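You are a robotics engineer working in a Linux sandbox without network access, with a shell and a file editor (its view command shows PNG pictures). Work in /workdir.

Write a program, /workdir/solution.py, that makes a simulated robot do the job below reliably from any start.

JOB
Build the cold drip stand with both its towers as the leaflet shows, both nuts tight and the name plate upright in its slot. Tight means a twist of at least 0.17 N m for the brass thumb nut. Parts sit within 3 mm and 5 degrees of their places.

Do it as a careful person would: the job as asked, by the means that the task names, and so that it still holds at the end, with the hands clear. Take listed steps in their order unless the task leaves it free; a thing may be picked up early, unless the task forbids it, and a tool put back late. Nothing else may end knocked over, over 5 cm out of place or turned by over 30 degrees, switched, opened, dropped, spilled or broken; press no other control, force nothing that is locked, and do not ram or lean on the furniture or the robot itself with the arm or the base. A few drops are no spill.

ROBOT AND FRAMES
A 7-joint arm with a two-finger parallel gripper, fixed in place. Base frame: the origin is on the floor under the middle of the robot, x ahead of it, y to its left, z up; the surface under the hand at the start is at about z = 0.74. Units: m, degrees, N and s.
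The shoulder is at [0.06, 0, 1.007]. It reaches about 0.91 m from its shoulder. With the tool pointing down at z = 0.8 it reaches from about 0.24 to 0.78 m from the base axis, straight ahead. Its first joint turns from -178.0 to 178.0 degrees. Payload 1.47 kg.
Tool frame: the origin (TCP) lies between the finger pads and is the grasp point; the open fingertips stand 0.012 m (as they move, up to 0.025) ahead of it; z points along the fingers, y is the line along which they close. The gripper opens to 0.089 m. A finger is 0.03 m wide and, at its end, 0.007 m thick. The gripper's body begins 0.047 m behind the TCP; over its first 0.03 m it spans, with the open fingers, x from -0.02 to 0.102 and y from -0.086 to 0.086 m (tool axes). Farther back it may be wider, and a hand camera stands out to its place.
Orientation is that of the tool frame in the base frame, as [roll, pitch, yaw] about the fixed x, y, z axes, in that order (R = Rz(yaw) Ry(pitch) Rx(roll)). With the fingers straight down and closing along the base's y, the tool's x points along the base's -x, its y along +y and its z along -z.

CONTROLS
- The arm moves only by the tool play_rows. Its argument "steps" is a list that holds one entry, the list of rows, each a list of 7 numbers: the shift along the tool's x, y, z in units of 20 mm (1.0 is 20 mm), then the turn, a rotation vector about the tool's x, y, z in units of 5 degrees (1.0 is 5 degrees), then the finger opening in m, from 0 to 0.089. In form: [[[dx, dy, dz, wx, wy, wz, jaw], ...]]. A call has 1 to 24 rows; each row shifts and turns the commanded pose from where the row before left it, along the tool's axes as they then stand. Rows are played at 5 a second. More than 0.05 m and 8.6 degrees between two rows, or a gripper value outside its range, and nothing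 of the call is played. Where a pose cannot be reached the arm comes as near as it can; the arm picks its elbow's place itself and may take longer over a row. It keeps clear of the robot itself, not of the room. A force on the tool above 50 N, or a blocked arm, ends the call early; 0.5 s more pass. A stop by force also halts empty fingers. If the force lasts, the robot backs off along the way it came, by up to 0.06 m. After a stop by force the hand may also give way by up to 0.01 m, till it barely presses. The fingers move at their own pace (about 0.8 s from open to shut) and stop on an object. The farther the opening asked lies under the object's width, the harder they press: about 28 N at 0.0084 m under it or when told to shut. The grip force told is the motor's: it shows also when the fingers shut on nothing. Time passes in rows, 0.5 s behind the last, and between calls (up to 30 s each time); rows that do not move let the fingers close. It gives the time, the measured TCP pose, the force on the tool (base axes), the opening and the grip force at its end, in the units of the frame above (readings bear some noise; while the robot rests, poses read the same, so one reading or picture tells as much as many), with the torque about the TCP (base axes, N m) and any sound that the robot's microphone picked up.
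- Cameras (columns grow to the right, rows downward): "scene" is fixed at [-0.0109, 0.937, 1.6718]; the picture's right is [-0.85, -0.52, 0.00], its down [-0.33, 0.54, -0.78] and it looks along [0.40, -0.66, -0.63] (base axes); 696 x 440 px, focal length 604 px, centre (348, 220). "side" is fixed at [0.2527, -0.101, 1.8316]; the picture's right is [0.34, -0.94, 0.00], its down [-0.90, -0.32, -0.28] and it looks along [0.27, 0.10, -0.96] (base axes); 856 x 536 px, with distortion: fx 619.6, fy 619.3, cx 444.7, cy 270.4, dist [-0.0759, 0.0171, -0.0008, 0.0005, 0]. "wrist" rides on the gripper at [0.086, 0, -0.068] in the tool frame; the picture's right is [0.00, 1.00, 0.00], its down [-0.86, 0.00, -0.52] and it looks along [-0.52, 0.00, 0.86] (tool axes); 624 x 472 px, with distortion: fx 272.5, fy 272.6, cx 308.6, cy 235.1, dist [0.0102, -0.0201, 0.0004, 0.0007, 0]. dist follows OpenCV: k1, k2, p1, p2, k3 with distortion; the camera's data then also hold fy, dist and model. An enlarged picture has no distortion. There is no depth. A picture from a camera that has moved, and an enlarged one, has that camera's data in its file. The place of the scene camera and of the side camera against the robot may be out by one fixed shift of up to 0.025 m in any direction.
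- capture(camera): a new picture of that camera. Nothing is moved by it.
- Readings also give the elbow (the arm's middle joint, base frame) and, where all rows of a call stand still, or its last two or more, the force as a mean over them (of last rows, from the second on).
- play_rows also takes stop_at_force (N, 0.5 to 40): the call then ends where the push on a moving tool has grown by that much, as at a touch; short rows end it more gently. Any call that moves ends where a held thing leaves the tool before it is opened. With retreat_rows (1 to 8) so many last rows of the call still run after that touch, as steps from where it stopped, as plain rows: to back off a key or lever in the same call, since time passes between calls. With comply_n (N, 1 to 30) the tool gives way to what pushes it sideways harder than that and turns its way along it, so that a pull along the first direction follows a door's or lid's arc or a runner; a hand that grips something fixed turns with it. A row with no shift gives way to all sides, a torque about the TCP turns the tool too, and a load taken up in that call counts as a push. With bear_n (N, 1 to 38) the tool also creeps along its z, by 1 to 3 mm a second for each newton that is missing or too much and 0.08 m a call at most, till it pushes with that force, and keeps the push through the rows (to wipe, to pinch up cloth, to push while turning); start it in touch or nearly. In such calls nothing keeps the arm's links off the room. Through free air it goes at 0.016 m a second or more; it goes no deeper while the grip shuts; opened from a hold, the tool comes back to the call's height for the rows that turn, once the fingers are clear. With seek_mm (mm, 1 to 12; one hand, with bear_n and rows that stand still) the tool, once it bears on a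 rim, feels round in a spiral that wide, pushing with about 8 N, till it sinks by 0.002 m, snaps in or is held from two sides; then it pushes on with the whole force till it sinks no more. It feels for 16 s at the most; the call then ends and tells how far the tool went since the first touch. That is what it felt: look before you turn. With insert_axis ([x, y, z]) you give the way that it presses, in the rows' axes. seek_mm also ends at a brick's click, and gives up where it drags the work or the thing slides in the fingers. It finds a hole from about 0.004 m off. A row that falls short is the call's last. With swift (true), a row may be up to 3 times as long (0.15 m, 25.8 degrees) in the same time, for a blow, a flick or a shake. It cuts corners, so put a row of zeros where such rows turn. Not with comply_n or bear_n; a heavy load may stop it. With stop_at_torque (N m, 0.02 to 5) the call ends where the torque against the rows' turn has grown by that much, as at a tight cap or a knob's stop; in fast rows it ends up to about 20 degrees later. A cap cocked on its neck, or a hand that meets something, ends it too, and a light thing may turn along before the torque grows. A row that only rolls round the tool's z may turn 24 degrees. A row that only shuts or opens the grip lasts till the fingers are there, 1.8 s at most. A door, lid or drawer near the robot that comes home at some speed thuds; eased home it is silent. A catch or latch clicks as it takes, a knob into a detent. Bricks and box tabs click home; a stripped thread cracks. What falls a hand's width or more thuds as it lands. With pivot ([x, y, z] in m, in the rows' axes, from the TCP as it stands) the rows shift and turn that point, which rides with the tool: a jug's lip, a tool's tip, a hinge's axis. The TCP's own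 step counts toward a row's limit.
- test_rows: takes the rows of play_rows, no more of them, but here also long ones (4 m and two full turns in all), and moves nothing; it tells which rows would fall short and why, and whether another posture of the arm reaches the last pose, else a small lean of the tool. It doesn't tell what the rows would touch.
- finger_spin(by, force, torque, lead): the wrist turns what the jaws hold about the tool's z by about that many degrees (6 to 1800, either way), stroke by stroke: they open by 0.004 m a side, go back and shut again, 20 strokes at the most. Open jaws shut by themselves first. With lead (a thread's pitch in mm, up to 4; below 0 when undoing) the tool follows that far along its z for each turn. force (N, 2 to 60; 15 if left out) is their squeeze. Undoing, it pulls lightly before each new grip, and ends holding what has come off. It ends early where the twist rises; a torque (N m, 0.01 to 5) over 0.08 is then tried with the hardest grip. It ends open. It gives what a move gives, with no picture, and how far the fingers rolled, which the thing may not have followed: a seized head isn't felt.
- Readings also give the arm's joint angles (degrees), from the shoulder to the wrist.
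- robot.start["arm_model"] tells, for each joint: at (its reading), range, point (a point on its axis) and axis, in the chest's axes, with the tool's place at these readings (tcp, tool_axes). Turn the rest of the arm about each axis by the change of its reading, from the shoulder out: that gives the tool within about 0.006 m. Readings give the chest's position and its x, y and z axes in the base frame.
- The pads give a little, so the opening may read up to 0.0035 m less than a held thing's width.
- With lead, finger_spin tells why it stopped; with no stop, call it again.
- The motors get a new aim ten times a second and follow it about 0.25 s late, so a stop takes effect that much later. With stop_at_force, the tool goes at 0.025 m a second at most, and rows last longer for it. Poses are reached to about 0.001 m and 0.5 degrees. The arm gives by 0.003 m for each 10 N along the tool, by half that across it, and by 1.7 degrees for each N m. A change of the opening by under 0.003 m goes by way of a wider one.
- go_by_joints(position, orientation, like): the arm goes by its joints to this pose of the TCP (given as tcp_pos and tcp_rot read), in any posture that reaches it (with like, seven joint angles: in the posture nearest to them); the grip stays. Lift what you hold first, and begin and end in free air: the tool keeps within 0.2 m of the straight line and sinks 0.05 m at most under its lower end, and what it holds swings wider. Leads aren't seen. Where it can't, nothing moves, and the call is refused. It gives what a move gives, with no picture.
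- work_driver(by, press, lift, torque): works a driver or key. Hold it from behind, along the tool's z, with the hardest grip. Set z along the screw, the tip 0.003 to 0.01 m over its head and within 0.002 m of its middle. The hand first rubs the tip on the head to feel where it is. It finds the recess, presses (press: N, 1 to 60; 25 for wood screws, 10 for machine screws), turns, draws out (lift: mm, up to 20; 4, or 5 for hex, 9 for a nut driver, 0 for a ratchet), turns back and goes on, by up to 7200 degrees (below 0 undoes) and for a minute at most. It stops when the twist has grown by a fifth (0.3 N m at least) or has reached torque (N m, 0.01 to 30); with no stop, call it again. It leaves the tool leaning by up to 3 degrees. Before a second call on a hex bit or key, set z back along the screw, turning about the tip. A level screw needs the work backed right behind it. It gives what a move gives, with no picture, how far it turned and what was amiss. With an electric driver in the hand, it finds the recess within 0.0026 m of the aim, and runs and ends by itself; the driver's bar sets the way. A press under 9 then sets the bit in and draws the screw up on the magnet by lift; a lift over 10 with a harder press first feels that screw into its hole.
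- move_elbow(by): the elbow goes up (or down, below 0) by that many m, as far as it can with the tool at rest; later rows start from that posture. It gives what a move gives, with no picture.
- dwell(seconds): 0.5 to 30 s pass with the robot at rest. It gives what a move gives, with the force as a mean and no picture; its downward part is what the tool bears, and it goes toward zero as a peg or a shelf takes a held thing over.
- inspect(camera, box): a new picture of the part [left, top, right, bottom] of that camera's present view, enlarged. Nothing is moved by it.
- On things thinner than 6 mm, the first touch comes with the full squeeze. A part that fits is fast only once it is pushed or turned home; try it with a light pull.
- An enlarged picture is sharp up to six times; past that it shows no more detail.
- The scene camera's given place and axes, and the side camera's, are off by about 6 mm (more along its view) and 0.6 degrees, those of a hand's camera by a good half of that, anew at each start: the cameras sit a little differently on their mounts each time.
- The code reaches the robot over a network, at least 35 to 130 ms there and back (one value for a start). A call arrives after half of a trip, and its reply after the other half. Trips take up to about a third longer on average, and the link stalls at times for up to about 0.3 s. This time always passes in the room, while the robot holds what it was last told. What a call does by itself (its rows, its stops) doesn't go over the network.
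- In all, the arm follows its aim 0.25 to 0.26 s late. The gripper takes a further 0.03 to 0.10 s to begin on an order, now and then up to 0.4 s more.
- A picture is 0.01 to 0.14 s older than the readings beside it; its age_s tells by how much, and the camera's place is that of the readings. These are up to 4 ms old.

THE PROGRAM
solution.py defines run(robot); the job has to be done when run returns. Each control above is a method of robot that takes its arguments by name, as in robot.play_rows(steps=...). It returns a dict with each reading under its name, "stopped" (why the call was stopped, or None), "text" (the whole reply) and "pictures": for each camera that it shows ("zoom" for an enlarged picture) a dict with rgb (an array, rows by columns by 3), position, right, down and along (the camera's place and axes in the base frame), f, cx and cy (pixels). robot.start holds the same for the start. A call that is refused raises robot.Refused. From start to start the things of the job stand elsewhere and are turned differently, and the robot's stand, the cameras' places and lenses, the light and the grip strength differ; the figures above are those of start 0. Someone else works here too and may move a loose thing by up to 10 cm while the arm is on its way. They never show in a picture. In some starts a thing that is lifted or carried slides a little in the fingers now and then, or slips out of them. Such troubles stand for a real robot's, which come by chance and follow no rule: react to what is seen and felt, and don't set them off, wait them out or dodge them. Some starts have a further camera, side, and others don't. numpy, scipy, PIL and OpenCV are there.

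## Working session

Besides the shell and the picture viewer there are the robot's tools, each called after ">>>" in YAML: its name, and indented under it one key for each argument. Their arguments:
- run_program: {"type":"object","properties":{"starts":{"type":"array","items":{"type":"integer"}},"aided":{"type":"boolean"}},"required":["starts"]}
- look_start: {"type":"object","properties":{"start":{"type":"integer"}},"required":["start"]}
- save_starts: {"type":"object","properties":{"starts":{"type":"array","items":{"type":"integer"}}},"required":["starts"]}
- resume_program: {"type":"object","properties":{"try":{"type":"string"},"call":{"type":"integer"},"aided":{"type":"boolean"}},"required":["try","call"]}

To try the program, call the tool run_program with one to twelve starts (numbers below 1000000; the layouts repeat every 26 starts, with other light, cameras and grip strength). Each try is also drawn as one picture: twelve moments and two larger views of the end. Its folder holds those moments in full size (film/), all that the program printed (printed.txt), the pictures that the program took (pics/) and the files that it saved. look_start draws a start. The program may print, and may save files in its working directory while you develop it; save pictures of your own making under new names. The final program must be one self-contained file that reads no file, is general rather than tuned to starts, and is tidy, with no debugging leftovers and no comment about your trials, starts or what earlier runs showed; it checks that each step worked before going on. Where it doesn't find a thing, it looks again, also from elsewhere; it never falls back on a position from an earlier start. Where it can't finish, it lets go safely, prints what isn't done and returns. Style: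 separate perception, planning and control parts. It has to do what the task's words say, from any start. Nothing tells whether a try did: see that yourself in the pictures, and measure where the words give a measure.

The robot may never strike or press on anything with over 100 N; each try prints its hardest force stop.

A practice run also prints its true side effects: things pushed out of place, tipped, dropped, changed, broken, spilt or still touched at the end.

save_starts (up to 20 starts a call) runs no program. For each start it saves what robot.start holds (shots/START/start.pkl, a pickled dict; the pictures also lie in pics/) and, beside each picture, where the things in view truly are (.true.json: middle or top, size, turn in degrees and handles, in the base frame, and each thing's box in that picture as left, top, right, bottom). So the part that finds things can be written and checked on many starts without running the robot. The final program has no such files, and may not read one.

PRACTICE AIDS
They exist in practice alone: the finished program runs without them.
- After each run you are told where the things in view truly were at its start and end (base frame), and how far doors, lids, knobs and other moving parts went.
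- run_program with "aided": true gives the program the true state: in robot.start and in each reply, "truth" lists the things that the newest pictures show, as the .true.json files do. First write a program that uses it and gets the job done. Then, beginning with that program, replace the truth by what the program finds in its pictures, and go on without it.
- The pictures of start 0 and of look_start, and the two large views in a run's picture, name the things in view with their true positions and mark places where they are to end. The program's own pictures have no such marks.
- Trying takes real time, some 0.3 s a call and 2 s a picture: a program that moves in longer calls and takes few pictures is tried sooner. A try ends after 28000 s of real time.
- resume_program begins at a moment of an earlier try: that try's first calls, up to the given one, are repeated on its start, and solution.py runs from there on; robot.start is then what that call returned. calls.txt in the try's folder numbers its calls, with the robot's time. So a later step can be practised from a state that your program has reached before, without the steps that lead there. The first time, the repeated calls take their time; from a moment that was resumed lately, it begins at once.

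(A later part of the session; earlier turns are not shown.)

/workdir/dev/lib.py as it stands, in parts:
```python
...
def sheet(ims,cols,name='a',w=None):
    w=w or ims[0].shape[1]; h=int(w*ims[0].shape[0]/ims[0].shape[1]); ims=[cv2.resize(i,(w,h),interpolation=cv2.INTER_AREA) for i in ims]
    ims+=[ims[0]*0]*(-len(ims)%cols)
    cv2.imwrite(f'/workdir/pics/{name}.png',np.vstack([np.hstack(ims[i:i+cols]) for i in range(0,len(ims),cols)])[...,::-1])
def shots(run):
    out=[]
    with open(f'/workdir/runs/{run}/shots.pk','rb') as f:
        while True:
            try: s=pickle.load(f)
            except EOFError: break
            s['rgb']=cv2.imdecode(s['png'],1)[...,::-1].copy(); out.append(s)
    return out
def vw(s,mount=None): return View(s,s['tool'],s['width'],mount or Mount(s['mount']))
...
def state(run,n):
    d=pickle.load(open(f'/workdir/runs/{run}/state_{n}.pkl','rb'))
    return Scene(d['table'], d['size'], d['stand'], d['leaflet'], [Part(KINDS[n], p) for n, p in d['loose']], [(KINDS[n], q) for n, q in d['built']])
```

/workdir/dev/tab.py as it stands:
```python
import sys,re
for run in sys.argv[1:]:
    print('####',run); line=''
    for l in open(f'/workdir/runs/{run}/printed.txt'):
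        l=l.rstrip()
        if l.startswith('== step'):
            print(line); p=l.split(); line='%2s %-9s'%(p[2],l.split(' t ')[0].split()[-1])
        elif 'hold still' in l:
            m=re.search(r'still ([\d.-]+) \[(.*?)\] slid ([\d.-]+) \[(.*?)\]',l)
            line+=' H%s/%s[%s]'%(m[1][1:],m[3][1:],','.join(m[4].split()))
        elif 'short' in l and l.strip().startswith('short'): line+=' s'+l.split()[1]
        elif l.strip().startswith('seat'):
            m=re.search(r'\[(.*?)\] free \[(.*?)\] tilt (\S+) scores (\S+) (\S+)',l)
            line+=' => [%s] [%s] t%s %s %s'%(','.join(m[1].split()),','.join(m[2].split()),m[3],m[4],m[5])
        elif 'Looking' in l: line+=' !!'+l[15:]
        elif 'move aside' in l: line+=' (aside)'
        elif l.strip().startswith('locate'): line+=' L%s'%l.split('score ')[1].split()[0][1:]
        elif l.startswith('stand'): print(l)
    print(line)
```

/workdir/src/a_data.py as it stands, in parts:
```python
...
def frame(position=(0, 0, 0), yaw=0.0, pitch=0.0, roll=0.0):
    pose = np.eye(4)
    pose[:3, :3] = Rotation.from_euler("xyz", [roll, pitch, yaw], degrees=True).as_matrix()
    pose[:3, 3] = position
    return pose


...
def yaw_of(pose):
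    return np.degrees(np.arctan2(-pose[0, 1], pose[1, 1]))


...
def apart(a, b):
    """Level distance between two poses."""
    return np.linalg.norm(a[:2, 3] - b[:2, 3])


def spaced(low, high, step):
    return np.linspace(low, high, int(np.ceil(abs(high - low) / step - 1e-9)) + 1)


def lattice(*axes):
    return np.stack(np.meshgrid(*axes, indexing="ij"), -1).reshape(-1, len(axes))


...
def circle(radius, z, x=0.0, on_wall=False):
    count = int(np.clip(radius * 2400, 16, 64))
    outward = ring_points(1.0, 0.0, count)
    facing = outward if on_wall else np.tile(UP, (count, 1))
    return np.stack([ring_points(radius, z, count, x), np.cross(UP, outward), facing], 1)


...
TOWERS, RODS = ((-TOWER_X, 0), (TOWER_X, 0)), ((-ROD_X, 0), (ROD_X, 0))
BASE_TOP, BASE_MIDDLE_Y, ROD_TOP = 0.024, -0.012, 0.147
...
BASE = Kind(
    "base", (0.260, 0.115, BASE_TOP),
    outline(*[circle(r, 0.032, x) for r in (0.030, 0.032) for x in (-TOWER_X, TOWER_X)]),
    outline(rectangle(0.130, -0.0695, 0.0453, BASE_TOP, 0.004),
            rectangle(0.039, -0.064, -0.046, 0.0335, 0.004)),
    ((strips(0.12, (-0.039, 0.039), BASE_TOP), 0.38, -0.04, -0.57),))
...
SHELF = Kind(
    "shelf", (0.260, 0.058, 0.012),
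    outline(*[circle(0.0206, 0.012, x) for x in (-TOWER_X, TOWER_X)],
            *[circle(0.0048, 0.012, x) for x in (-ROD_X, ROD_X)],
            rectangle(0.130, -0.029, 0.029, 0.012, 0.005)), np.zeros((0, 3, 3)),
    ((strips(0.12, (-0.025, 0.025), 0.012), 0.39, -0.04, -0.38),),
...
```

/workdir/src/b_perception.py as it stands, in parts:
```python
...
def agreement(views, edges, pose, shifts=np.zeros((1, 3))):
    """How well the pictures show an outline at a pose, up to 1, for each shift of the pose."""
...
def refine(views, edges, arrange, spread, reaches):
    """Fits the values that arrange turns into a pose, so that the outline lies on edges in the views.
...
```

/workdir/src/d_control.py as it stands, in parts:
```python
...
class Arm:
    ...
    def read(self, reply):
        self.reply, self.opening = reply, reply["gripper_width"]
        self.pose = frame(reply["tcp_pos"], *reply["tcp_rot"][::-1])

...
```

```bash
cd /workdir && python3 dev/tab.py 015_start5 015_start6 015_start7
```

```text
#### 015_start5
stand [527.95 344.34] -44.943695010554926 mount [ 0.91  3.86  4.51  0.67 -0.62 -1.13 -0.91]

 0 plate     (aside) L.80 (aside) L.97 L.99 H.85/.93[-8.,-3.,12.5] s-0.0 s-0.2 => [-0.3,0.4] [-0.5,0.4,0.2] t0.4 0.98 0.98
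 1 carafe    L.76 H.52/.61[0.5,-1.,0.] s0.1 => [-0.1,0.8] [0.6,0.9,0.9] t0.2 0.74 0.77
 2 carafe    (aside) L.04 !!the carafe isn't where it was. (aside) L.72 L.75 H.46/.58[0.5,-1.,0.] s0.1 s0.3 => [0.6,-0.3] [0.4,-0.2,0.7] t0.2 0.69 0.71
 3 column    L.88 H.58/.64[0.,-1.,0.] s-0.2 => [1.4,-0.] [0.8,-0.2,1.] t0.2 0.58 0.62
 4 column    L.86 H.31/.62[0.,-2.,0.] s1.3 => [0.7,-0.7] [-0.2,-0.8,1.3] t0.1 0.67 0.68
 5 shelf     L.95 H.74/.80[0.,-0.5,0.] s0.0 => [0.4,0.1] [0.1,0.,0.5] t0.2 0.83 0.83
 6 nut       L.91 H.81/.85[0.5,-0.5,2.5] s-0.1 => [4.7,-0.3] [3.4,-0.3,2.3] t0.8 0.77 0.87
 7 nut       L.89 H.90/.90[-0.5,0.5,0.] s0.0 => [4.8,-0.2] [3.4,-0.4,2.5] t0.8 0.73 0.87
 8 glass     L.84 H.58/.63[0.,-0.5,0.] s-0.2 => [-0.5,-0.1] [-1.5,-0.2,0.6] t0.5 0.87 0.88
 9 glass     (aside) L.68 L.71 H.59/.68[0.,-0.5,0.] s19.8 s19.6 s19.5 s19.3 s18.4 s18.7 s18.5 s18.5 s17.6 s17.3 s16.9 s17.0 s17.4 s17.3 !!the brew glass doesn't go into its place. L.84 H.52/.61[0.,-0.5,0.] s-0.2 s0.0 => [-0.,-0.4] [-0.9,-0.4,0.6] t0.5 0.84 0.84
10 basket    L.72 H.60/.69[0.5,-1.,0.] s0.1 => [-0.5,-0.5] [-0.9,-0.1,1.1] t0.3 0.69 0.82
11 basket    L.66 H.71/.75[0.5,-0.5,0.] s0.8 => [0.1,-0.9] [-0.,-1.9,0.1] t1.4 0.70 0.71
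12 disc      L.77 H.62/.72[1.,-1.5,-15.] s0.8 => [-1.7,-1.] [-2.,-0.6,0.1] t1.3 0.51 0.50
13 disc      L.82 H.63/.70[3.,-3.5,0.] s-0.4 => [-0.4,-2.3] [-1.,-2.2,0.7] t1.2 0.54 0.58
14 valve     L.92 H.76/.81[0.5,-0.5,0.] s0.4 => [0.5,-0.4] [0.2,-0.5,0.8] t0.6 0.85 0.92
15 valve     (aside) L.89 L.87 H.65/.72[0.5,-1.,0.] s-0.1 => [0.3,-0.3] [0.1,-0.2,0.5] t0.9 0.80 0.88
16 tank      L.73 H.49/.64[0.,-1.,0.] s0.0 s-0.1 => [0.1,0.2] [0.6,0.2,0.7] t0.1 0.79 0.81
17 tank      L.74 H.37/.51[0.5,-1.,0.] s-0.1 => [0.4,-0.1] [0.8,-0.1,0.4] t0.2 0.74 0.75
18 lid       L.84 H.78/.75[-0.5,0.5,0.] s-0.3 => [0.8,0.6] [1.2,0.7,0.3] t0.8 0.83 0.85
19 lid       (aside) L.91 L.86 H.77/.77[-0.5,-0.5,0.] s-0.2 => [0.1,0.1] [0.2,0.2,0.1] t0.5 0.85 0.87
#### 015_start6
stand [457.44 344.25] -44.95026937167415 mount [-0.88  1.6   4.01  5.61  0.95  1.75  0.38]

 0 plate     (aside) L.01 !!the tank lid isn't where it was. L.97 H.93/.92[-0.5,0.,0.] s6.8 s6.7 s6.1 s7.4 s-0.0 s-0.1 => [0.3,0.2] [0.5,0.3,0.5] t0.2 0.99 0.99
 1 carafe    L.79 H.49/.68[0.5,-1.5,0.] s-0.2 => [0.1,0.5] [0.8,0.5,0.8] t0.2 0.79 0.81
 2 carafe    L.71 H.45/.64[0.5,-1.,0.] s3.5 s0.0 s0.5 => [0.5,0.3] [0.3,0.4,0.7] t0.3 0.65 0.68
 3 column    L.82 H.56/.63[1.,-1.,0.] s-0.2 => [1.2,0.2] [1.,-0.,1.] t0.3 0.53 0.60
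 4 column    L.88 H.57/.65[-2.,1.5,0.] s-0.1 => [0.5,0.3] [-0.2,0.2,1.1] t0.1 0.63 0.65
 5 shelf     L.91 H.72/.86[0.5,-1.,0.] s-0.2 s-0.4 => [0.1,0.1] [-0.3,0.2,0.6] t0.4 0.82 0.87
 6 nut       L.86 H.83/.83[-0.5,0.5,0.] s0.0 => [4.8,-0.] [3.3,-0.,2.6] t0.7 0.70 0.87
 7 nut       L.92 H.88/.88[0.,0.,0.] s0.0 => [4.6,0.8] [3.6,0.8,1.4] t0.7 0.78 0.83
 8 glass     L.72 H.60/.68[0.5,-0.5,0.] s0.2 => [-0.7,-0.5] [-1.5,-0.6,0.6] t0.4 0.85 0.86
 9 glass     (aside) L.68 L.70 H.53/.68[0.5,-1.,0.] s-0.0 s0.2 => [0.2,0.5] [1.3,0.6,0.7] t0.5 0.68 0.72
10 basket    L.68 H.53/.78[1.,-1.5,0.] s2.2 s1.9 => [1.,0.3] [1.1,0.4,0.6] t0.5 0.64 0.74
11 basket    L.76 H.50/.75[0.5,-1.5,0.] s2.0 s2.0 => [1.2,0.5] [0.6,1.4,0.2] t1.5 0.64 0.68
12 disc      L.86 H.63/.68[1.5,-1.,-7.5] s0.8 => [0.7,0.1] [0.2,0.2,0.6] t1.0 0.49 0.50
13 disc      L.86 H.63/.71[-2.5,1.5,0.] s0.7 => [0.9,0.4] [0.3,0.3,0.7] t0.9 0.50 0.50
14 valve     L.86 H.71/.79[0.5,-0.5,0.] s0.5 s0.3 => [-0.3,0.3] [-0.6,0.2,0.9] t0.7 0.84 0.94
15 valve     L.90 H.77/.86[0.5,-1.,0.] s0.5 s0.6 => [0.,0.1] [-0.3,0.,0.8] t0.7 0.86 0.94
16 tank      L.78 H.45/.65[0.5,-1.,0.] s1.1 => [0.4,0.1] [-0.2,0.1,0.8] t0.1 0.78 0.82
17 tank      L.78 H.41/.68[0.5,-1.,0.] s1.0 => [1.1,0.4] [0.5,0.3,0.8] t0.1 0.76 0.80
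18 lid       L.69 H.84/.84[-1.,0.5,0.] s0.2 => [-0.8,1.] [-1.2,1.,0.3] t0.9 0.79 0.82
19 lid       L.73 H.83/.82[-0.5,-0.5,0.] s-0.1 => [-0.2,0.8] [-1.,0.7,0.9] t1.0 0.79 0.82
#### 015_start7
stand [387.02 415.02] -45.002798486953075 mount [ 2.81 -2.12 -4.63 -0.78  0.3   3.01 -0.49]

 0 plate     L.98 H.66/.77[-8.,-2.5,12.5] s0.1 => [0.,-0.1] [-1.,-0.2,1.4] t0.3 0.99 0.99
 1 carafe    L.69 H.58/.67[0.,-1.,0.] s0.2 => [-0.4,0.5] [-0.2,0.5,0.4] t0.1 0.71 0.72
 2 carafe    L.67 H.54/.54[1.,-0.5,0.] s0.8 => [0.7,0.6] [0.,0.3,0.8] t0.3 0.67 0.69
 3 column    L.81 H.62/.66[0.,-0.5,0.] s-0.2 => [0.3,-0.4] [-0.2,-0.4,1.2] t0.2 0.59 0.65
 4 column    (aside) L.91 L.93 H.51/.63[0.5,-1.,0.] s-0.4 => [-1.6,-0.4] [-0.8,-0.6,1.5] t0.2 0.70 0.71
 5 shelf     L.94 H.81/.86[0.5,-1.,0.] s0.1 => [-0.5,0.1] [-0.,0.1,0.8] t0.3 0.84 0.87
 6 nut       L.92 H.93/.93[-2.,2.,0.] s0.0 => [-5.2,0.3] [-3.7,0.2,2.2] t0.8 0.83 0.87
 7 nut       L.94 H.93/.94[-1.5,1.,0.] s6.4 s5.5 s8.2 s8.2 s0.0 => [-4.5,-1.] [-3.3,-1.1,1.6] t0.2 0.81 0.90
 8 glass     L.71 H.64/.63[0.,-1.,0.] s0.1 => [0.4,-0.3] [1.6,-0.3,0.9] t0.5 0.71 0.73
 9 glass     L.71 H.57/.62[0.,-1.,0.] s0.0 => [0.4,0.5] [1.6,0.5,0.9] t0.6 0.67 0.72
10 basket    L.79 H.75/.80[1.,-1.,0.] s0.5 => [0.2,0.3] [0.7,0.2,1.4] t0.3 0.92 0.95
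11 basket    (aside) L.89 L.78 H.53/.76[1.5,-2.,0.] s2.2 s2.2 => [1.6,-0.9] [1.8,-1.4,0.6] t0.8 0.76 0.77
12 disc      L.82 H.62/.71[4.,-4.,-15.] s3.4 s3.4 s3.4 s4.3 s3.7 s2.9 s2.0 => [-0.1,-0.1] [0.3,-0.,-0.3] t0.3 0.50 0.50
13 disc      L.84 H.20/.73[1.5,3.,2.5] s0.3 => [3.6,-1.8] [3.8,-1.5,-0.3] t1.3 0.50 0.49
14 valve     L.90 H.81/.88[1.,-1.,0.] s0.1 => [0.3,-0.2] [-0.,-0.2,0.8] t0.5 0.92 0.94
15 valve     L.85 H.80/.87[1.,-1.,0.] s0.5 s0.5 => [0.5,-0.1] [0.2,-0.,0.7] t0.6 0.92 0.94
16 tank      L.73 H.48/.64[0.5,-1.,0.] s0.2 => [-0.,-0.3] [-1.,-0.3,1.1] t0.2 0.74 0.79
17 tank      (aside) L.79 L.70 H.36/.68[0.5,2.,0.] s1.3 => [0.9,-0.1] [0.1,-0.1,0.8] t0.3 0.78 0.81
18 lid       L.79 H.83/.86[0.5,-1.5,2.5] s-0.2 => [-0.8,-0.7] [-1.4,-0.7,0.5] t1.0 0.76 0.80
19 lid       (aside) L.86 L.85 H.84/.84[-0.5,-0.5,0.] s0.1 s-0.1 => [-0.2,-0.6] [-0.8,-0.6,0.6] t1.0 0.80 0.82
```

```bash
cd /workdir && grep -A16 "== step 11 " runs/015_start1/printed.txt | cut -c1-170; grep -c . runs/015_start1/calls.txt; sed -n 60,75p runs/015_start1/calls.txt | cut -c1-250; for r in 013_start0 013_start1 013_start2 014_start13 014_start2; do python3 dev/tab.py $r | cut -c1-200 | grep -E "####|!!"; grep -c "== step" runs/$r/printed.txt; done
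```

```text
== step 11 filter basket t 486.0 cpu 114
   travel      t491 n20 [287.1 360.3 821.2] err [ 0.4 -0.9 -2.8] F [0.5, 0.1, -0.7] w 72.5/0 J3 37 J7 -75  
   shot 52
    locate filter basket [287.2 360.9] shift 0.6 score 0.72 colour 0.9
   pick        t493 n2 [287.9 360.  810.7] err [ 0.7 -0.9 -0.9] F [-0.4, 0.2, 0.1] w 72.5/0 J3 36 J7 -73  
   feel_toward t494 n3 [287.8 361.4 797.2] err [ 0.6  0.5 -0.9] F [-0.3, -0.2, -1.6] w 72.5/0 J3 35 J7 -71  
   set_jaw     t495 n1 [287.8 361.2 797.1] err [ 0.4  0.2 -0.8] F [0.4, -0.1, 0.1] w 56.1/28 J3 36 J7 -72  
   rise        t497 n3 [286.2 361.1 823. ] err [-1.3  0.  -0.7] F [-0.7, 0.2, -1.7] w 56.1/28 J3 38 J7 -75  
   travel      t500 n24 [407.3 267.1 879.6] err [-110.   240.  -119.5] F [3.2, -2.6, 0.8] w 44.4/0 J3 28 J7 -82 stopped in row 11: the held thing left the tool; the comma
Looking again: the filter basket slipped out of the fingers.
   shot 53
   set_jaw     t501 n1 [404.3 269.6 879.2] err [-3.   2.5 -0.4] F [-0.8, -0.1, 0.0] w 56.6/0 J3 28 J7 -83  
   rise        t502 n5 [403.6 269.9 928.9] err [-1.7  1.1 -0.4] F [0.6, -0.4, 0.4] w 56.6/0 J3 28 J7 -85  
   set_jaw     t504 n1 [403.6 269.9 929. ] err [-1.   0.7 -0.2] F [0.3, 1.3, -0.3] w 88.6/0 J3 28 J7 -85  
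   travel      t508 n16 [ 374.7  422.2 1080.8] err [-1.1  0.3 -0.8] F [0.5, 0.2, 0.1] w 88.6/0 J3 36 J7 -2  
   shot 54
   travel      t510 n5 [ 359.2  400.5 1141.2] err [ 0.4 -0.4  1.2] F [-0.6, 0.0, -0.2] w 88.6/0 J3 38 J7 3  
436
60 152.1 s inspect
61 153.3 s play_rows
62 155.7 s play_rows
63 156.9 s play_rows
64 158.6 s play_rows
65 164.1 s play_rows
66 165.0 s play_rows
67 165.1 s inspect
68 170.3 s play_rows
69 171.1 s play_rows
70 172.0 s play_rows
71 173.4 s play_rows
72 174.3 s play_rows
73 175.6 s play_rows
74 176.6 s play_rows
75 178.2 s play_rows
#### 013_start0
13
#### 013_start1
4
#### 013_start2
6
#### 014_start13
0
#### 014_start2
0Traceback (most recent call last):
  File "/workdir/dev/tab.py", line 14, in <module>
    line+=' => [%s] [%s] t%s %s %s'%(','.join(m[1].split()),','.join(m[2].split()),m[3],m[4],m[5])
                                              ~^^^
TypeError: 'NoneType' object is not subscriptable
Traceback (most recent call last):
  File "/workdir/dev/tab.py", line 14, in <module>
    line+=' => [%s] [%s] t%s %s %s'%(','.join(m[1].split()),','.join(m[2].split()),m[3],m[4],m[5])
                                              ~^^^
TypeError: 'NoneType' object is not subscriptable
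Traceback (most recent call last):
  File "/workdir/dev/tab.py", line 14, in <module>
    line+=' => [%s] [%s] t%s %s %s'%(','.join(m[1].split()),','.join(m[2].split()),m[3],m[4],m[5])
                                              ~^^^
TypeError: 'NoneType' object is not subscriptable
```

```bash
cd /workdir && cat > /tmp/a.py <<'EOF'
exec(open('/workdir/dev/lib.py').read())
S=shots('015_start1')
print([(i,s['tag'],s['kind']) for i,s in enumerate(S) if s['tag']=='recover'])
idx=[18,19]+[i for i,s in enumerate(S) if s['tag']=='recover' and i>19]
idx=idx+[idx[-1]-1]
idx=[18,19,27,idx[-1],idx[-2],20]
sheet([S[i]['rgb'] for i in idx],3,'a',520)
EOF
python3 /tmp/a.py
```

```text
[(19, 'recover', None), (53, 'recover', None)]
```

View /workdir/pics/a.png

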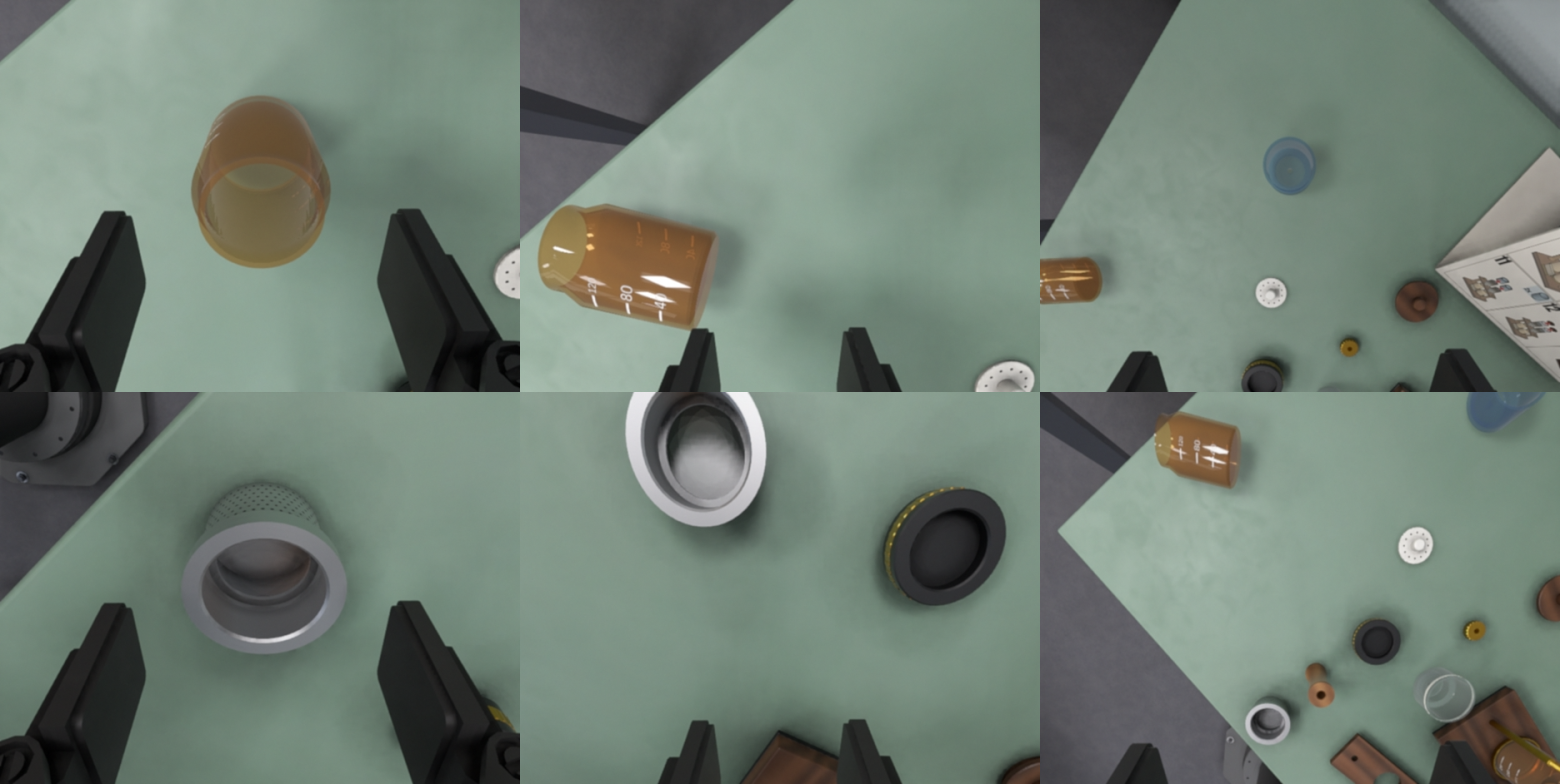

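```bash
cd /workdir && awk '/== step 6 /,/== step 7 /' runs/015_start4/printed.txt | grep -E "shot|short|hold|seat|locate|set_jaw|feel" | cut -c1-112 | head -50; echo; awk '/== step 9 /,/== step 10 /' runs/015_start5/printed.txt | grep -E "shot|short|hold|seat|locate|set_jaw" | cut -c1-112
```

```text
   shot 29
    locate thumb nut [310.9 552. ] shift 0.6 score 0.91 colour 1.4
   feel_toward t270 n4 [310.6 551.7 766.7] err [-0.3 -0.3 -2.2] F [0.2, 0.0, 0.4] w 40.3/0 J3 12 J7 -83  
   set_jaw     t271 n1 [310.5 551.6 766.8] err [-0.3 -0.3 -1.6] F [0.0, -0.5, 0.5] w 23.8/28 J3 12 J7 -83  
   shot 30
    hold still 0.90 [-0.2  0.   0. ] slid 0.90 [ 1. -1.  0.]
   feel_toward t280 n4 [345.5 456.5 911.8] err [ 0.4  0.6 11. ] F [0.3, -0.4, 0.7] w 23.8/29 J3 12 J7 -74 stoppe
    short 7.0 True [-0.   0.1]
   feel_toward t282 n3 [345.5 457.6 913.5] err [ 0.   0.9 12.9] F [1.1, 0.6, 0.3] w 23.8/28 J3 12 J7 -74 stopped
    short 8.7 True [0.2 1.4]
   feel_toward t285 n3 [347.  455.8 912.5] err [-0.2 -0.3 11.4] F [-0.4, -0.7, 0.1] w 23.8/28 J3 12 J7 -74 stopp
    short 7.7 True [ 1.4 -0.6]
   feel_toward t287 n4 [344.8 456.3 911.9] err [-0.6 -1.4 11.3] F [-0.9, -2.1, 1.0] w 23.8/28 J3 12 J7 -74 stopp
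    short 7.1 True [-0.8 -0.1]
   feel_toward t289 n3 [344.7 455.8 911.6] err [ 0.3 -0.8 10.8] F [-0.4, 0.1, -1.0] w 23.8/28 J3 13 J7 -74 stopp
    short 6.8 True [-0.9 -0.6]
   feel_toward t292 n3 [346.5 455.7 912.5] err [ 0.6  0.7 11.9] F [-0.7, -0.5, 1.7] w 23.8/28 J3 13 J7 -74 stopp
    short 7.7 True [ 0.9 -0.7]
   feel_toward t296 n3 [347.7 456.8 912.7] err [ 0.   1.3 11.9] F [0.5, -0.8, -0.2] w 23.8/28 J3 13 J7 -74 stopp
    short 7.9 True [2.1 0.4]
   feel_toward t298 n3 [347.4 457.8 912.7] err [-0.  -0.1 11.9] F [-0.5, -0.9, 0.4] w 23.8/28 J3 13 J7 -74 stopp
    short 7.9 True [1.8 1.4]
   feel_toward t302 n3 [344.9 459.1 912.4] err [-0.4  0.2 11.5] F [1.3, -0.2, 1.0] w 23.8/28 J3 13 J7 -74 stoppe
    short 7.6 True [-0.7  2.7]
   feel_toward t304 n3 [343.9 458.  912.1] err [ 0.2 -0.3 11.2] F [-0.3, 0.6, 0.3] w 23.8/28 J3 13 J7 -74 stoppe
    short 7.3 True [-1.7  1.6]
   feel_toward t307 n3 [343.9 455.2 911.8] err [ 1.1 -0.9 10.9] F [-0.4, -0.4, -0.4] w 23.6/27 J3 14 J7 -74 stop
    short 7.0 True [-1.7 -1.1]
   feel_toward t311 n3 [343.7 454.4 910.8] err [-0.7  0.4 10. ] F [-0.4, 0.2, 0.1] w 23.6/28 J3 14 J7 -74 stoppe
    short 6.0 True [-1.9 -2. ]
   feel_toward t314 n3 [345.9 454.8 911.9] err [ 0.  1. 11.] F [-0.6, 0.0, 0.1] w 23.6/28 J3 14 J7 -74 stopped i
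    short 7.1 True [ 0.3 -1.6]
   feel_toward t316 n3 [347.8 453.7 911.5] err [ 0.4 -0.6 10.7] F [-1.2, 0.9, -0.1] w 23.6/28 J3 14 J7 -74 stopp
    short 6.7 True [ 2.2 -2.7]
   feel_toward t327 n7 [317.2 566.6 765.5] err [-1.9 -0.2  0.6] F [-0.6, 0.7, 0.3] w 23.6/28 J3 -7 J7 98 stopped
   set_jaw     t328 n1 [317.2 566.6 765.5] err [0. 0. 0.] F [0.4, 0.8, 0.1] w 39.6/0 J3 -7 J7 98  
   shot 31
    locate thumb nut [316.4 565.9] shift 0.9 score 0.93 colour 2.3
   feel_toward t336 n4 [317.6 565.8 768.1] err [ 1.2 -0.1 -0.8] F [-0.1, 0.0, 0.9] w 39.6/0 J3 7 J7 24  
   set_jaw     t338 n1 [317.5 565.7 767.7] err [ 0.8 -0.2 -1.1] F [-0.8, 0.6, -0.5] w 23.8/28 J3 7 J7 24  
   shot 32
    hold still 0.92 [0.2 0.  0. ] slid 0.92 [-0.5  0.5  0. ]
   feel_toward t346 n4 [346.6 455.  913.5] err [ 0.4 -0.7 11.8] F [0.0, -0.4, 0.6] w 23.8/28 J3 -5 J7 101 stoppe
    short 7.8 True [ 0.4 -0.8]
   feel_toward t350 n3 [346.  456.3 913.3] err [ 0.5  0.  11.6] F [-0.1, 0.1, 0.0] w 23.8/28 J3 -5 J7 102 stoppe
    short 7.6 True [-0.1  0.6]
   feel_toward t354 n3 [348.  456.5 913.3] err [ 1.1  0.5 11.6] F [-0.5, -0.9, 0.4] w 23.8/28 J3 -5 J7 102 stopp
    short 7.6 True [1.9 0.8]
   feel_toward t357 n3 [346.7 457.4 913.1] err [ 0.3  0.5 11.2] F [0.0, 0.1, 0.5] w 23.8/28 J3 -4 J7 102 stopped
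    short 7.4 True [0.6 1.7]

   shot 51
    locate brew glass [796.4  79.7] shift 1.4 score 0.68 colour 1.0
   set_jaw     t472 n1 [795.8  79.7 792.1] err [0.2 0.  0.3] F [0.2, -0.2, 0.9] w 56.0/22 J3 -6 J7 -3  
   set_jaw     t479 n1 [729.4  90.  792.3] err [-0.1  0.   0. ] F [0.8, -0.3, -0.3] w 72.5/0 J3 -7 J7 -4  
   shot 52
    locate brew glass [730.   90.4] shift 0.4 score 0.71 colour 1.7
   set_jaw     t488 n1 [729.8  90.7 798. ] err [-0.1  0.3  0.4] F [0.8, 0.1, 0.4] w 56.1/22 J3 -7 J7 -3  
   shot 53
    hold still 0.59 [-0.6  0.   0. ] slid 0.68 [ 0.  -0.5  0. ]
    short 19.8 True [ 0.  -0.2]
    short 19.6 True [-0.1 -0. ]
    short 19.5 True [0.8 0.3]
    short 19.3 True [-0.   0.9]
    short 18.4 True [-1.6  1.3]
    short 18.7 True [ 0.4 -0.8]
    short 18.5 True [2.2 0.4]
    short 18.5 True [1.4 1.7]
    short 17.6 True [-0.6  2.1]
    short 17.3 True [-0.8  2. ]
    short 16.9 True [-1.   1.2]
    short 17.0 True [-0.5 -0.1]
    short 17.4 True [ 1.5 -1.4]
    short 17.3 True [ 2.7 -1.2]
   set_jaw     t545 n1 [476.3 200.3 799.7] err [ 0.   0.  -0.1] F [-0.2, 0.3, -0.5] w 71.9/0 J3 5 J7 -101  
   shot 54
    locate brew glass [472.  205.2] shift 7.1 score 0.84 colour 0.6
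   set_jaw     t554 n1 [471.9 204.6 797.7] err [ 0.  -0.4  0.2] F [0.2, 0.8, 0.7] w 56.1/22 J3 6 J7 -97  
   shot 55
    hold still 0.52 [-0.4  0.   0. ] slid 0.61 [ 0.  -0.5  0. ]
    short -0.2 True [ 1.  -0.6]
    short 0.0 False [ 0.3 -0.7]
   set_jaw     t569 n1 [558.6 313.5 909.8] err [ 0.2 -0.   2.5] F [0.3, 0.5, -0.8] w 68.5/0 J3 10 J7 -99  
   shot 56
    seat brew glass [-0.  -0.4] free [-0.9 -0.4  0.6] tilt 0.5 scores 0.84 0.84
```

```bash
cd /workdir && cat > /tmp/a.py <<'EOF'
exec(open('/workdir/dev/lib.py').read())
S=shots('015_start4'); T=shots('015_start5')
sheet([S[i]['rgb'] for i in (28,30,32,33,35,36)]+[T[i]['rgb'] for i in (53,55,50)],3,'a',620)
EOF
python3 /tmp/a.py
```

```text
(no output)
```

View /workdir/pics/a.png

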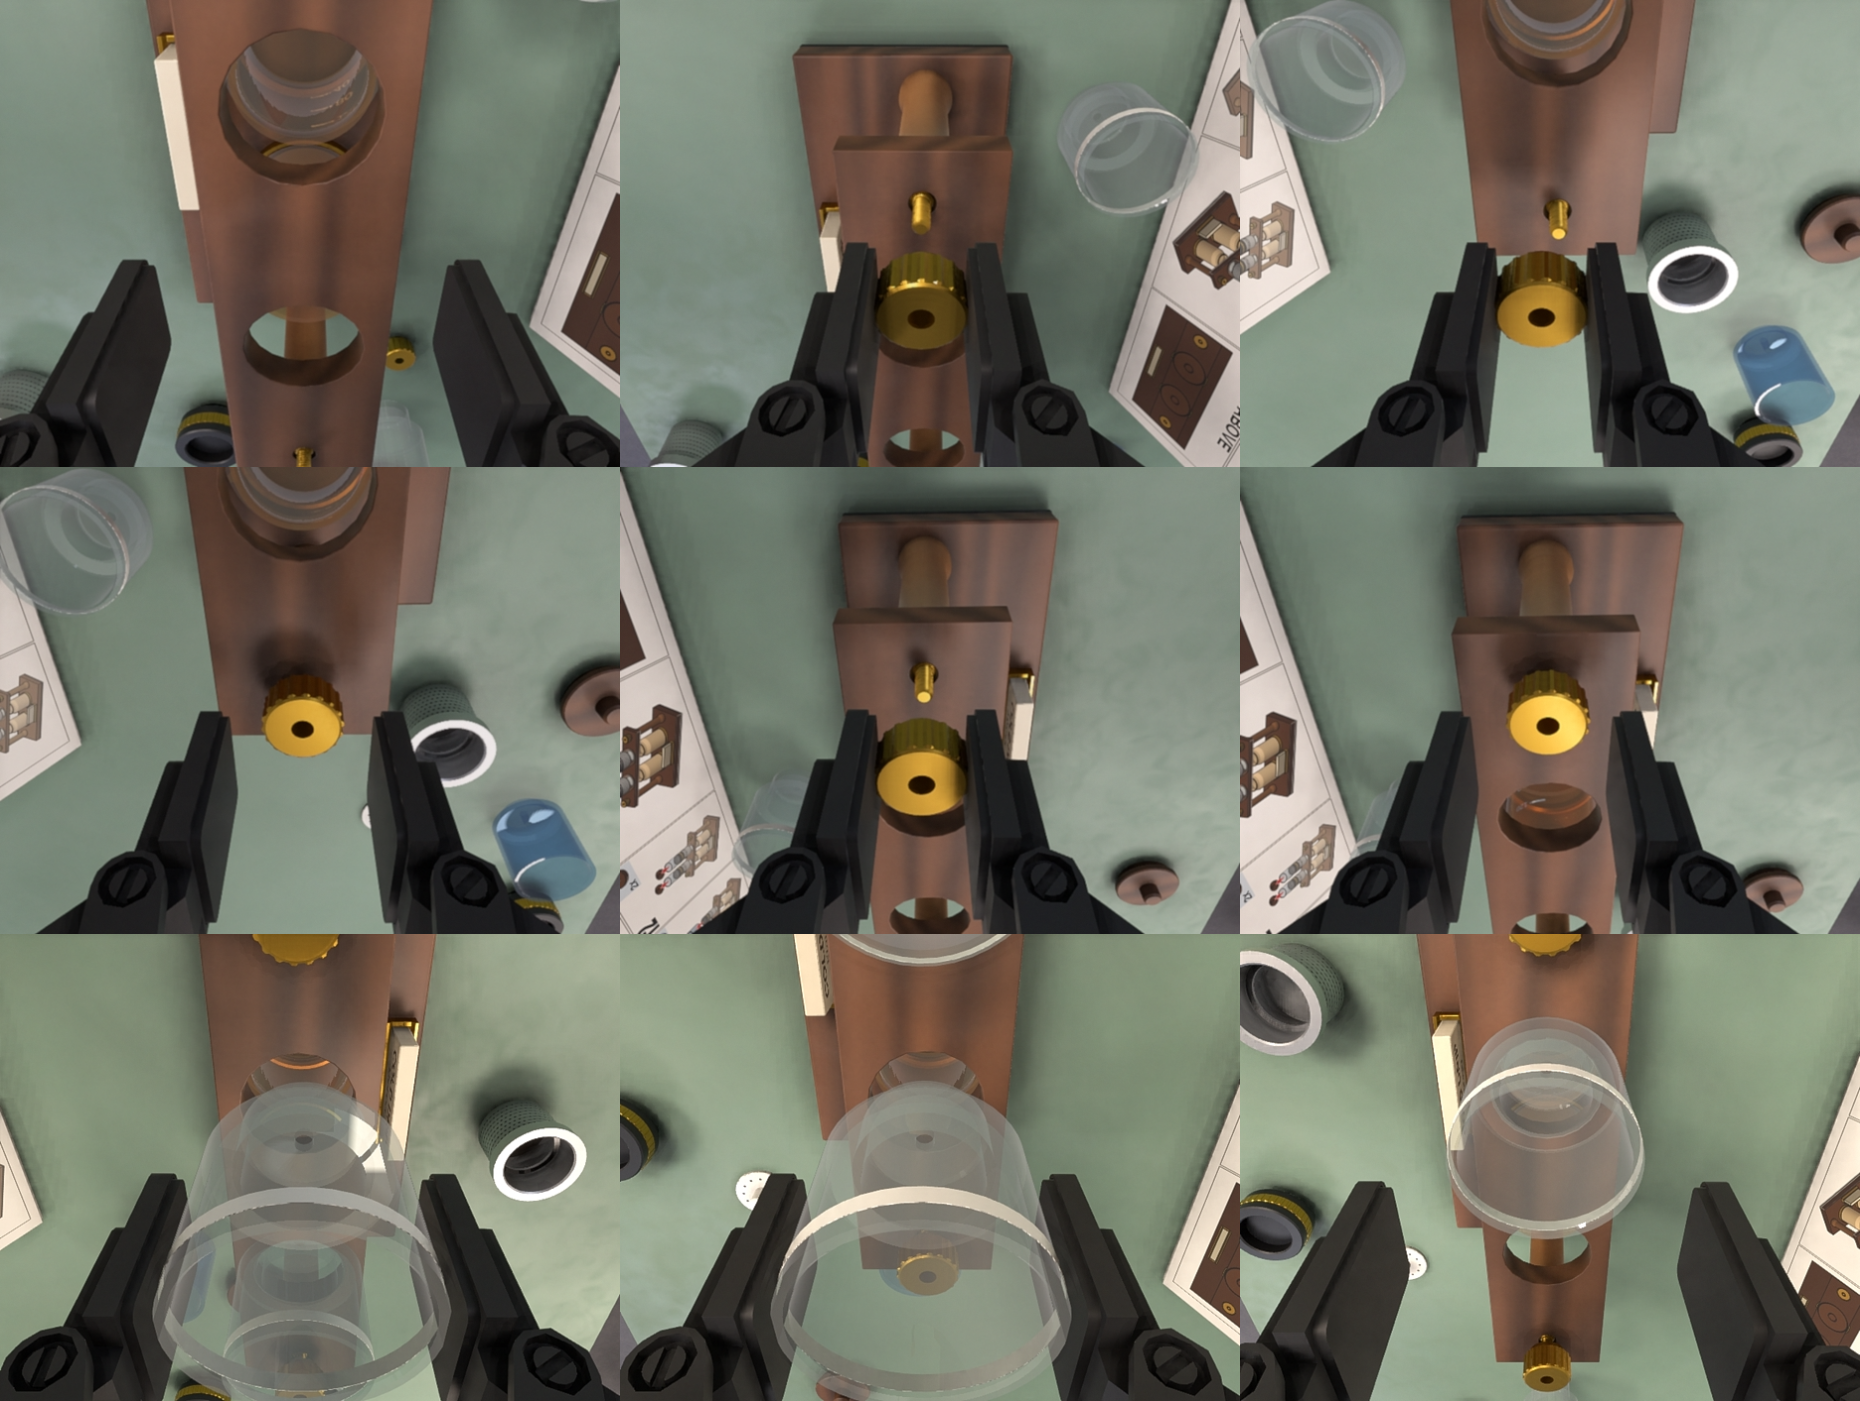

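```bash
cd /workdir && cat > /tmp/a.py <<'EOF'
exec(open('/workdir/dev/lib.py').read())
for run in ('015_start4','015_start5','015_start1','015_start7'):
    S=shots(run); sc=state(run,1); st=sc.stand; print(run)
    for i,s in enumerate(S):
        if s['kind']=='thumb nut' or (s['tag']=='insert' and s['kind'] in('shelf','column','brew glass')):
            v=vw(s); out=''
            rod=min(RODS,key=lambda r:apart(st@frame((*r,0)),s['tool']))
            if s['kind']=='thumb nut':
                seat=st@frame((*rod,0)); e=circle(.0029,ROD_TOP)
                steps=spaced(-.006,.006,.0003); sh=lattice(steps,steps,[0]); a=agreement([v],e,seat,sh)
                out+=' rod %s %.2f'%((sh[a.argmax()]@st[:3,:3]*1000)[:2].round(1),a.max())
            if s['kind'] in('thumb nut','brew glass'):
                p=refine([v],SHELF.edges,lambda u:st@frame((u[0],u[1],.12),u[2]),(.003,.003,2),(.003,.002,.001,.0007))
                d=np.linalg.inv(st)@p; out+=' shelf %s %.2f sc %.2f'%((d[:2,3]*1000).round(1),yaw_of(d),agreement([v],SHELF.edges,p)[0])
            p=refine([v],BASE.edges,lambda u:st@frame((u[0],u[1],0),u[2]),(.003,.003,2),(.003,.002,.001,.0007))
            d=np.linalg.inv(st)@p; out+=' base %s %.2f sc %.2f'%((d[:2,3]*1000).round(1),yaw_of(d),agreement([v],BASE.edges,p)[0])
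            print(i,s['kind'],rod,out)
EOF
python3 /tmp/a.py; sed -n 1,12p runs/015_start4/printed.txt | cut -c1-200; ls runs/015_start4 runs/015_start4/film
```

```text
015_start4
21 column (-0.108, 0)  base [0.8 0.1] 0.03 sc 0.48
24 column (0.108, 0)  base [-0.5 -0.2] 0.08 sc 0.25
27 shelf (0.108, 0)  base [ 0.7 -0.1] -0.22 sc 0.35
30 thumb nut (-0.108, 0)  rod [0. 0.] 0.47 shelf [0.5 0. ] -0.10 sc 0.65 base [0.8 0.3] 0.14 sc 0.14
32 thumb nut (-0.108, 0)  rod [-1.3 -3.4] 0.67 shelf [-2.4 -1.5] 0.77 sc 0.61 base [-0.3  1.3] 2.35 sc 0.22
35 thumb nut (0.108, 0)  rod [-1.5  0.2] 0.67 shelf [ 0.8 -0.9] 0.76 sc 0.35 base [-0.2  0.2] -0.17 sc 0.13
38 brew glass (-0.108, 0)  shelf [-0.2 -1.6] 0.78 sc 0.54 base [-0.3 -1.3] 0.71 sc 0.23
41 brew glass (0.108, 0)  shelf [-0.5 -1.4] 1.00 sc 0.48 base [-0.4 -1. ] 0.52 sc 0.25
015_start5
34 column (-0.108, 0)  base [0.7 0.1] 0.05 sc 0.50
37 column (0.108, 0)  base [-0.3 -0. ] 0.09 sc 0.24
40 shelf (-0.108, 0)  base [ 0.3 -0.2] -0.09 sc 0.38
43 thumb nut (-0.108, 0)  rod [-0.2  0.2] 0.66 shelf [0.6 0. ] 0.02 sc 0.63 base [1.  0.3] 0.04 sc 0.36
46 thumb nut (0.108, 0)  rod [0.2 0.2] 0.58 shelf [ 0.1 -0.3] 0.26 sc 0.57 base [1.3 0.9] -0.44 sc 0.16
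49 brew glass (-0.108, 0)  shelf [ 0.4 -0.1] 0.16 sc 0.55 base [0.4 0.1] 0.17 sc 0.21
53 brew glass (0.108, 0)  shelf [-1.5  0.6] 0.14 sc 0.57 base [-0.2  0.3] 0.08 sc 0.31
55 brew glass (0.108, 0)  shelf [ 0.8 -0.6] 0.07 sc 0.54 base [0.4 0.5] -0.08 sc 0.22
015_start1
29 column (-0.108, 0)  base [ 0.7 -0.3] -0.04 sc 0.48
32 column (0.108, 0)  base [-0.4 -0.1] 0.02 sc 0.23
35 shelf (0.108, 0)  base [0.2 0.3] -0.66 sc 0.38
38 thumb nut (-0.108, 0)  rod [-0.  -0.3] 0.53 shelf [ 0.2 -0.7] -0.25 sc 0.70 base [1.  0.4] 0.21 sc 0.34
41 thumb nut (0.108, 0)  rod [-0.3 -0.3] 0.51 shelf [-0.3 -0.8] 0.00 sc 0.55 base [ 0.2 -0.2] 0.16 sc 0.23
44 brew glass (-0.108, 0)  shelf [ 0.5 -0.6] -0.11 sc 0.53 base [-0.2  0. ] 0.16 sc 0.17
47 brew glass (0.108, 0)  shelf [ 0.1 -0.7] 0.01 sc 0.47 base [-0.1 -0.3] 0.32 sc 0.23
015_start7
21 column (-0.108, 0)  base [0.5 0.2] -0.08 sc 0.52
25 column (0.108, 0)  base [-0.7  0.1] 0.04 sc 0.55
28 shelf (-0.108, 0)  base [-0.2  0.5] 0.49 sc 0.44
31 thumb nut (-0.108, 0)  rod [-1.1 -0.2] 0.65 shelf [-0.1 -0.1] 0.05 sc 0.68 base [-0.3  0.1] 0.05 sc 0.27
34 thumb nut (0.108, 0)  rod [-0.4  0.4] 0.65 shelf [-0.9  0.1] 0.26 sc 0.65 base [-0.3  0.2] -0.11 sc 0.17
37 brew glass (-0.108, 0)  shelf [-0.1 -0.4] -0.12 sc 0.54 base [-0.2  0.1] 0.04 sc 0.23
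40 brew glass (0.108, 0)  shelf [-0.4 -0.5] -0.08 sc 0.54 base [-0.2 -0.6] -0.32 sc 0.29
   set_jaw     t1 n1 [  21.   360.6 1092.3] err [0. 0. 0.] F [-0.4, 0.5, -0.4] w 88.8/0 J3 0 J7 -84  
   travel      t6 n23 [  35.2  530.3 1082.5] err [-0.4 -1.9  0.9] F [0.0, -0.1, 0.1] w 88.8/0 J3 7 J7 0  
   shot 0
   travel      t10 n15 [ 205.7  340.3 1080.6] err [-1.4  1.6 -1. ] F [-0.5, 1.2, -0.4] w 88.8/0 J3 -6 J7 4  
   shot 1
   travel      t13 n13 [ 376.9  169.1 1082.8] err [1.  0.2 1.2] F [0.5, 0.3, 0.1] w 88.8/0 J3 -18 J7 12  
   shot 2
   travel      t17 n15 [ 568.8   -0.5 1079.9] err [ 0.2 -1.3 -1.7] F [0.7, 0.0, 0.7] w 88.8/0 J3 -41 J7 5  
   shot 3
   travel      t19 n5 [ 560.6   -0.7 1139. ] err [ 0.6 -0.2 -1. ] F [-0.1, -0.4, 0.2] w 88.8/0 J3 -44 J7 -4  
    straighten [39.1, 8.9, -44.3, 80.5, 6.1, 93.1, -4.5] [1.6, 6.8, -1.7, 80.4, 0.0, 92.8, -0.2] 20.6
   travel      t24 n16 [ 737.5  164.  1078.9] err [-1.1 -2.3  0.2] F [0.7, 0.4, 0.7] w 88.8/0 J3 4 J7 1  
runs/015_start4:
calls.txt
film
film.png
pics
printed.txt
shots.pk
solution.py
state_0.pkl
state_1.pkl
state_10.pkl
state_11.pkl
state_12.pkl
state_13.pkl
state_14.pkl
state_15.pkl
state_16.pkl
state_17.pkl
state_18.pkl
state_19.pkl
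state_2.pkl
state_3.pkl
state_4.pkl
state_5.pkl
state_6.pkl
state_7.pkl
state_8.pkl
state_9.pkl

runs/015_start4/film:
00_0s.png
01_24s.png
02_95s.png
03_129s.png
04_165s.png
05_209s.png
06_263s.png
07_325s.png
08_403s.png
09_531s.png
10_659s.png
11_781s.png
```

```bash
cd /workdir && grep -n -E "seek_mm|bear_n|comply_n" runs/*/solution.py dev/*.py | cut -c1-220 | head; grep -n -i -E "seek|felt|sank" runs/01[1-3]_start*/printed.txt | cut -c1-260 | head -20
```

```text
runs/010_start0/solution.py:19:        if r['stopped'] or 'bear_n' in k: s.p=q; 
runs/011_start0/solution.py:18:            if np.linalg.norm(q-s.p)>.008 and 'bear_n' not in k: print(r['text']); raise SystemExit
runs/011_start0/solution.py:20:        if r['stopped'] or 'bear_n' in k: s.p=q; 
runs/012_start0/solution.py:18:            if np.linalg.norm(q-s.p)>.008 and 'bear_n' not in k: print(r['text']); raise SystemExit
runs/012_start0/solution.py:20:        if r['stopped'] or 'bear_n' in k: s.p=q; 
dev/x1.py:18:            if np.linalg.norm(q-s.p)>.008 and 'bear_n' not in k: print(r['text']); raise SystemExit
dev/x1.py:20:        if r['stopped'] or 'bear_n' in k: s.p=q; 
```

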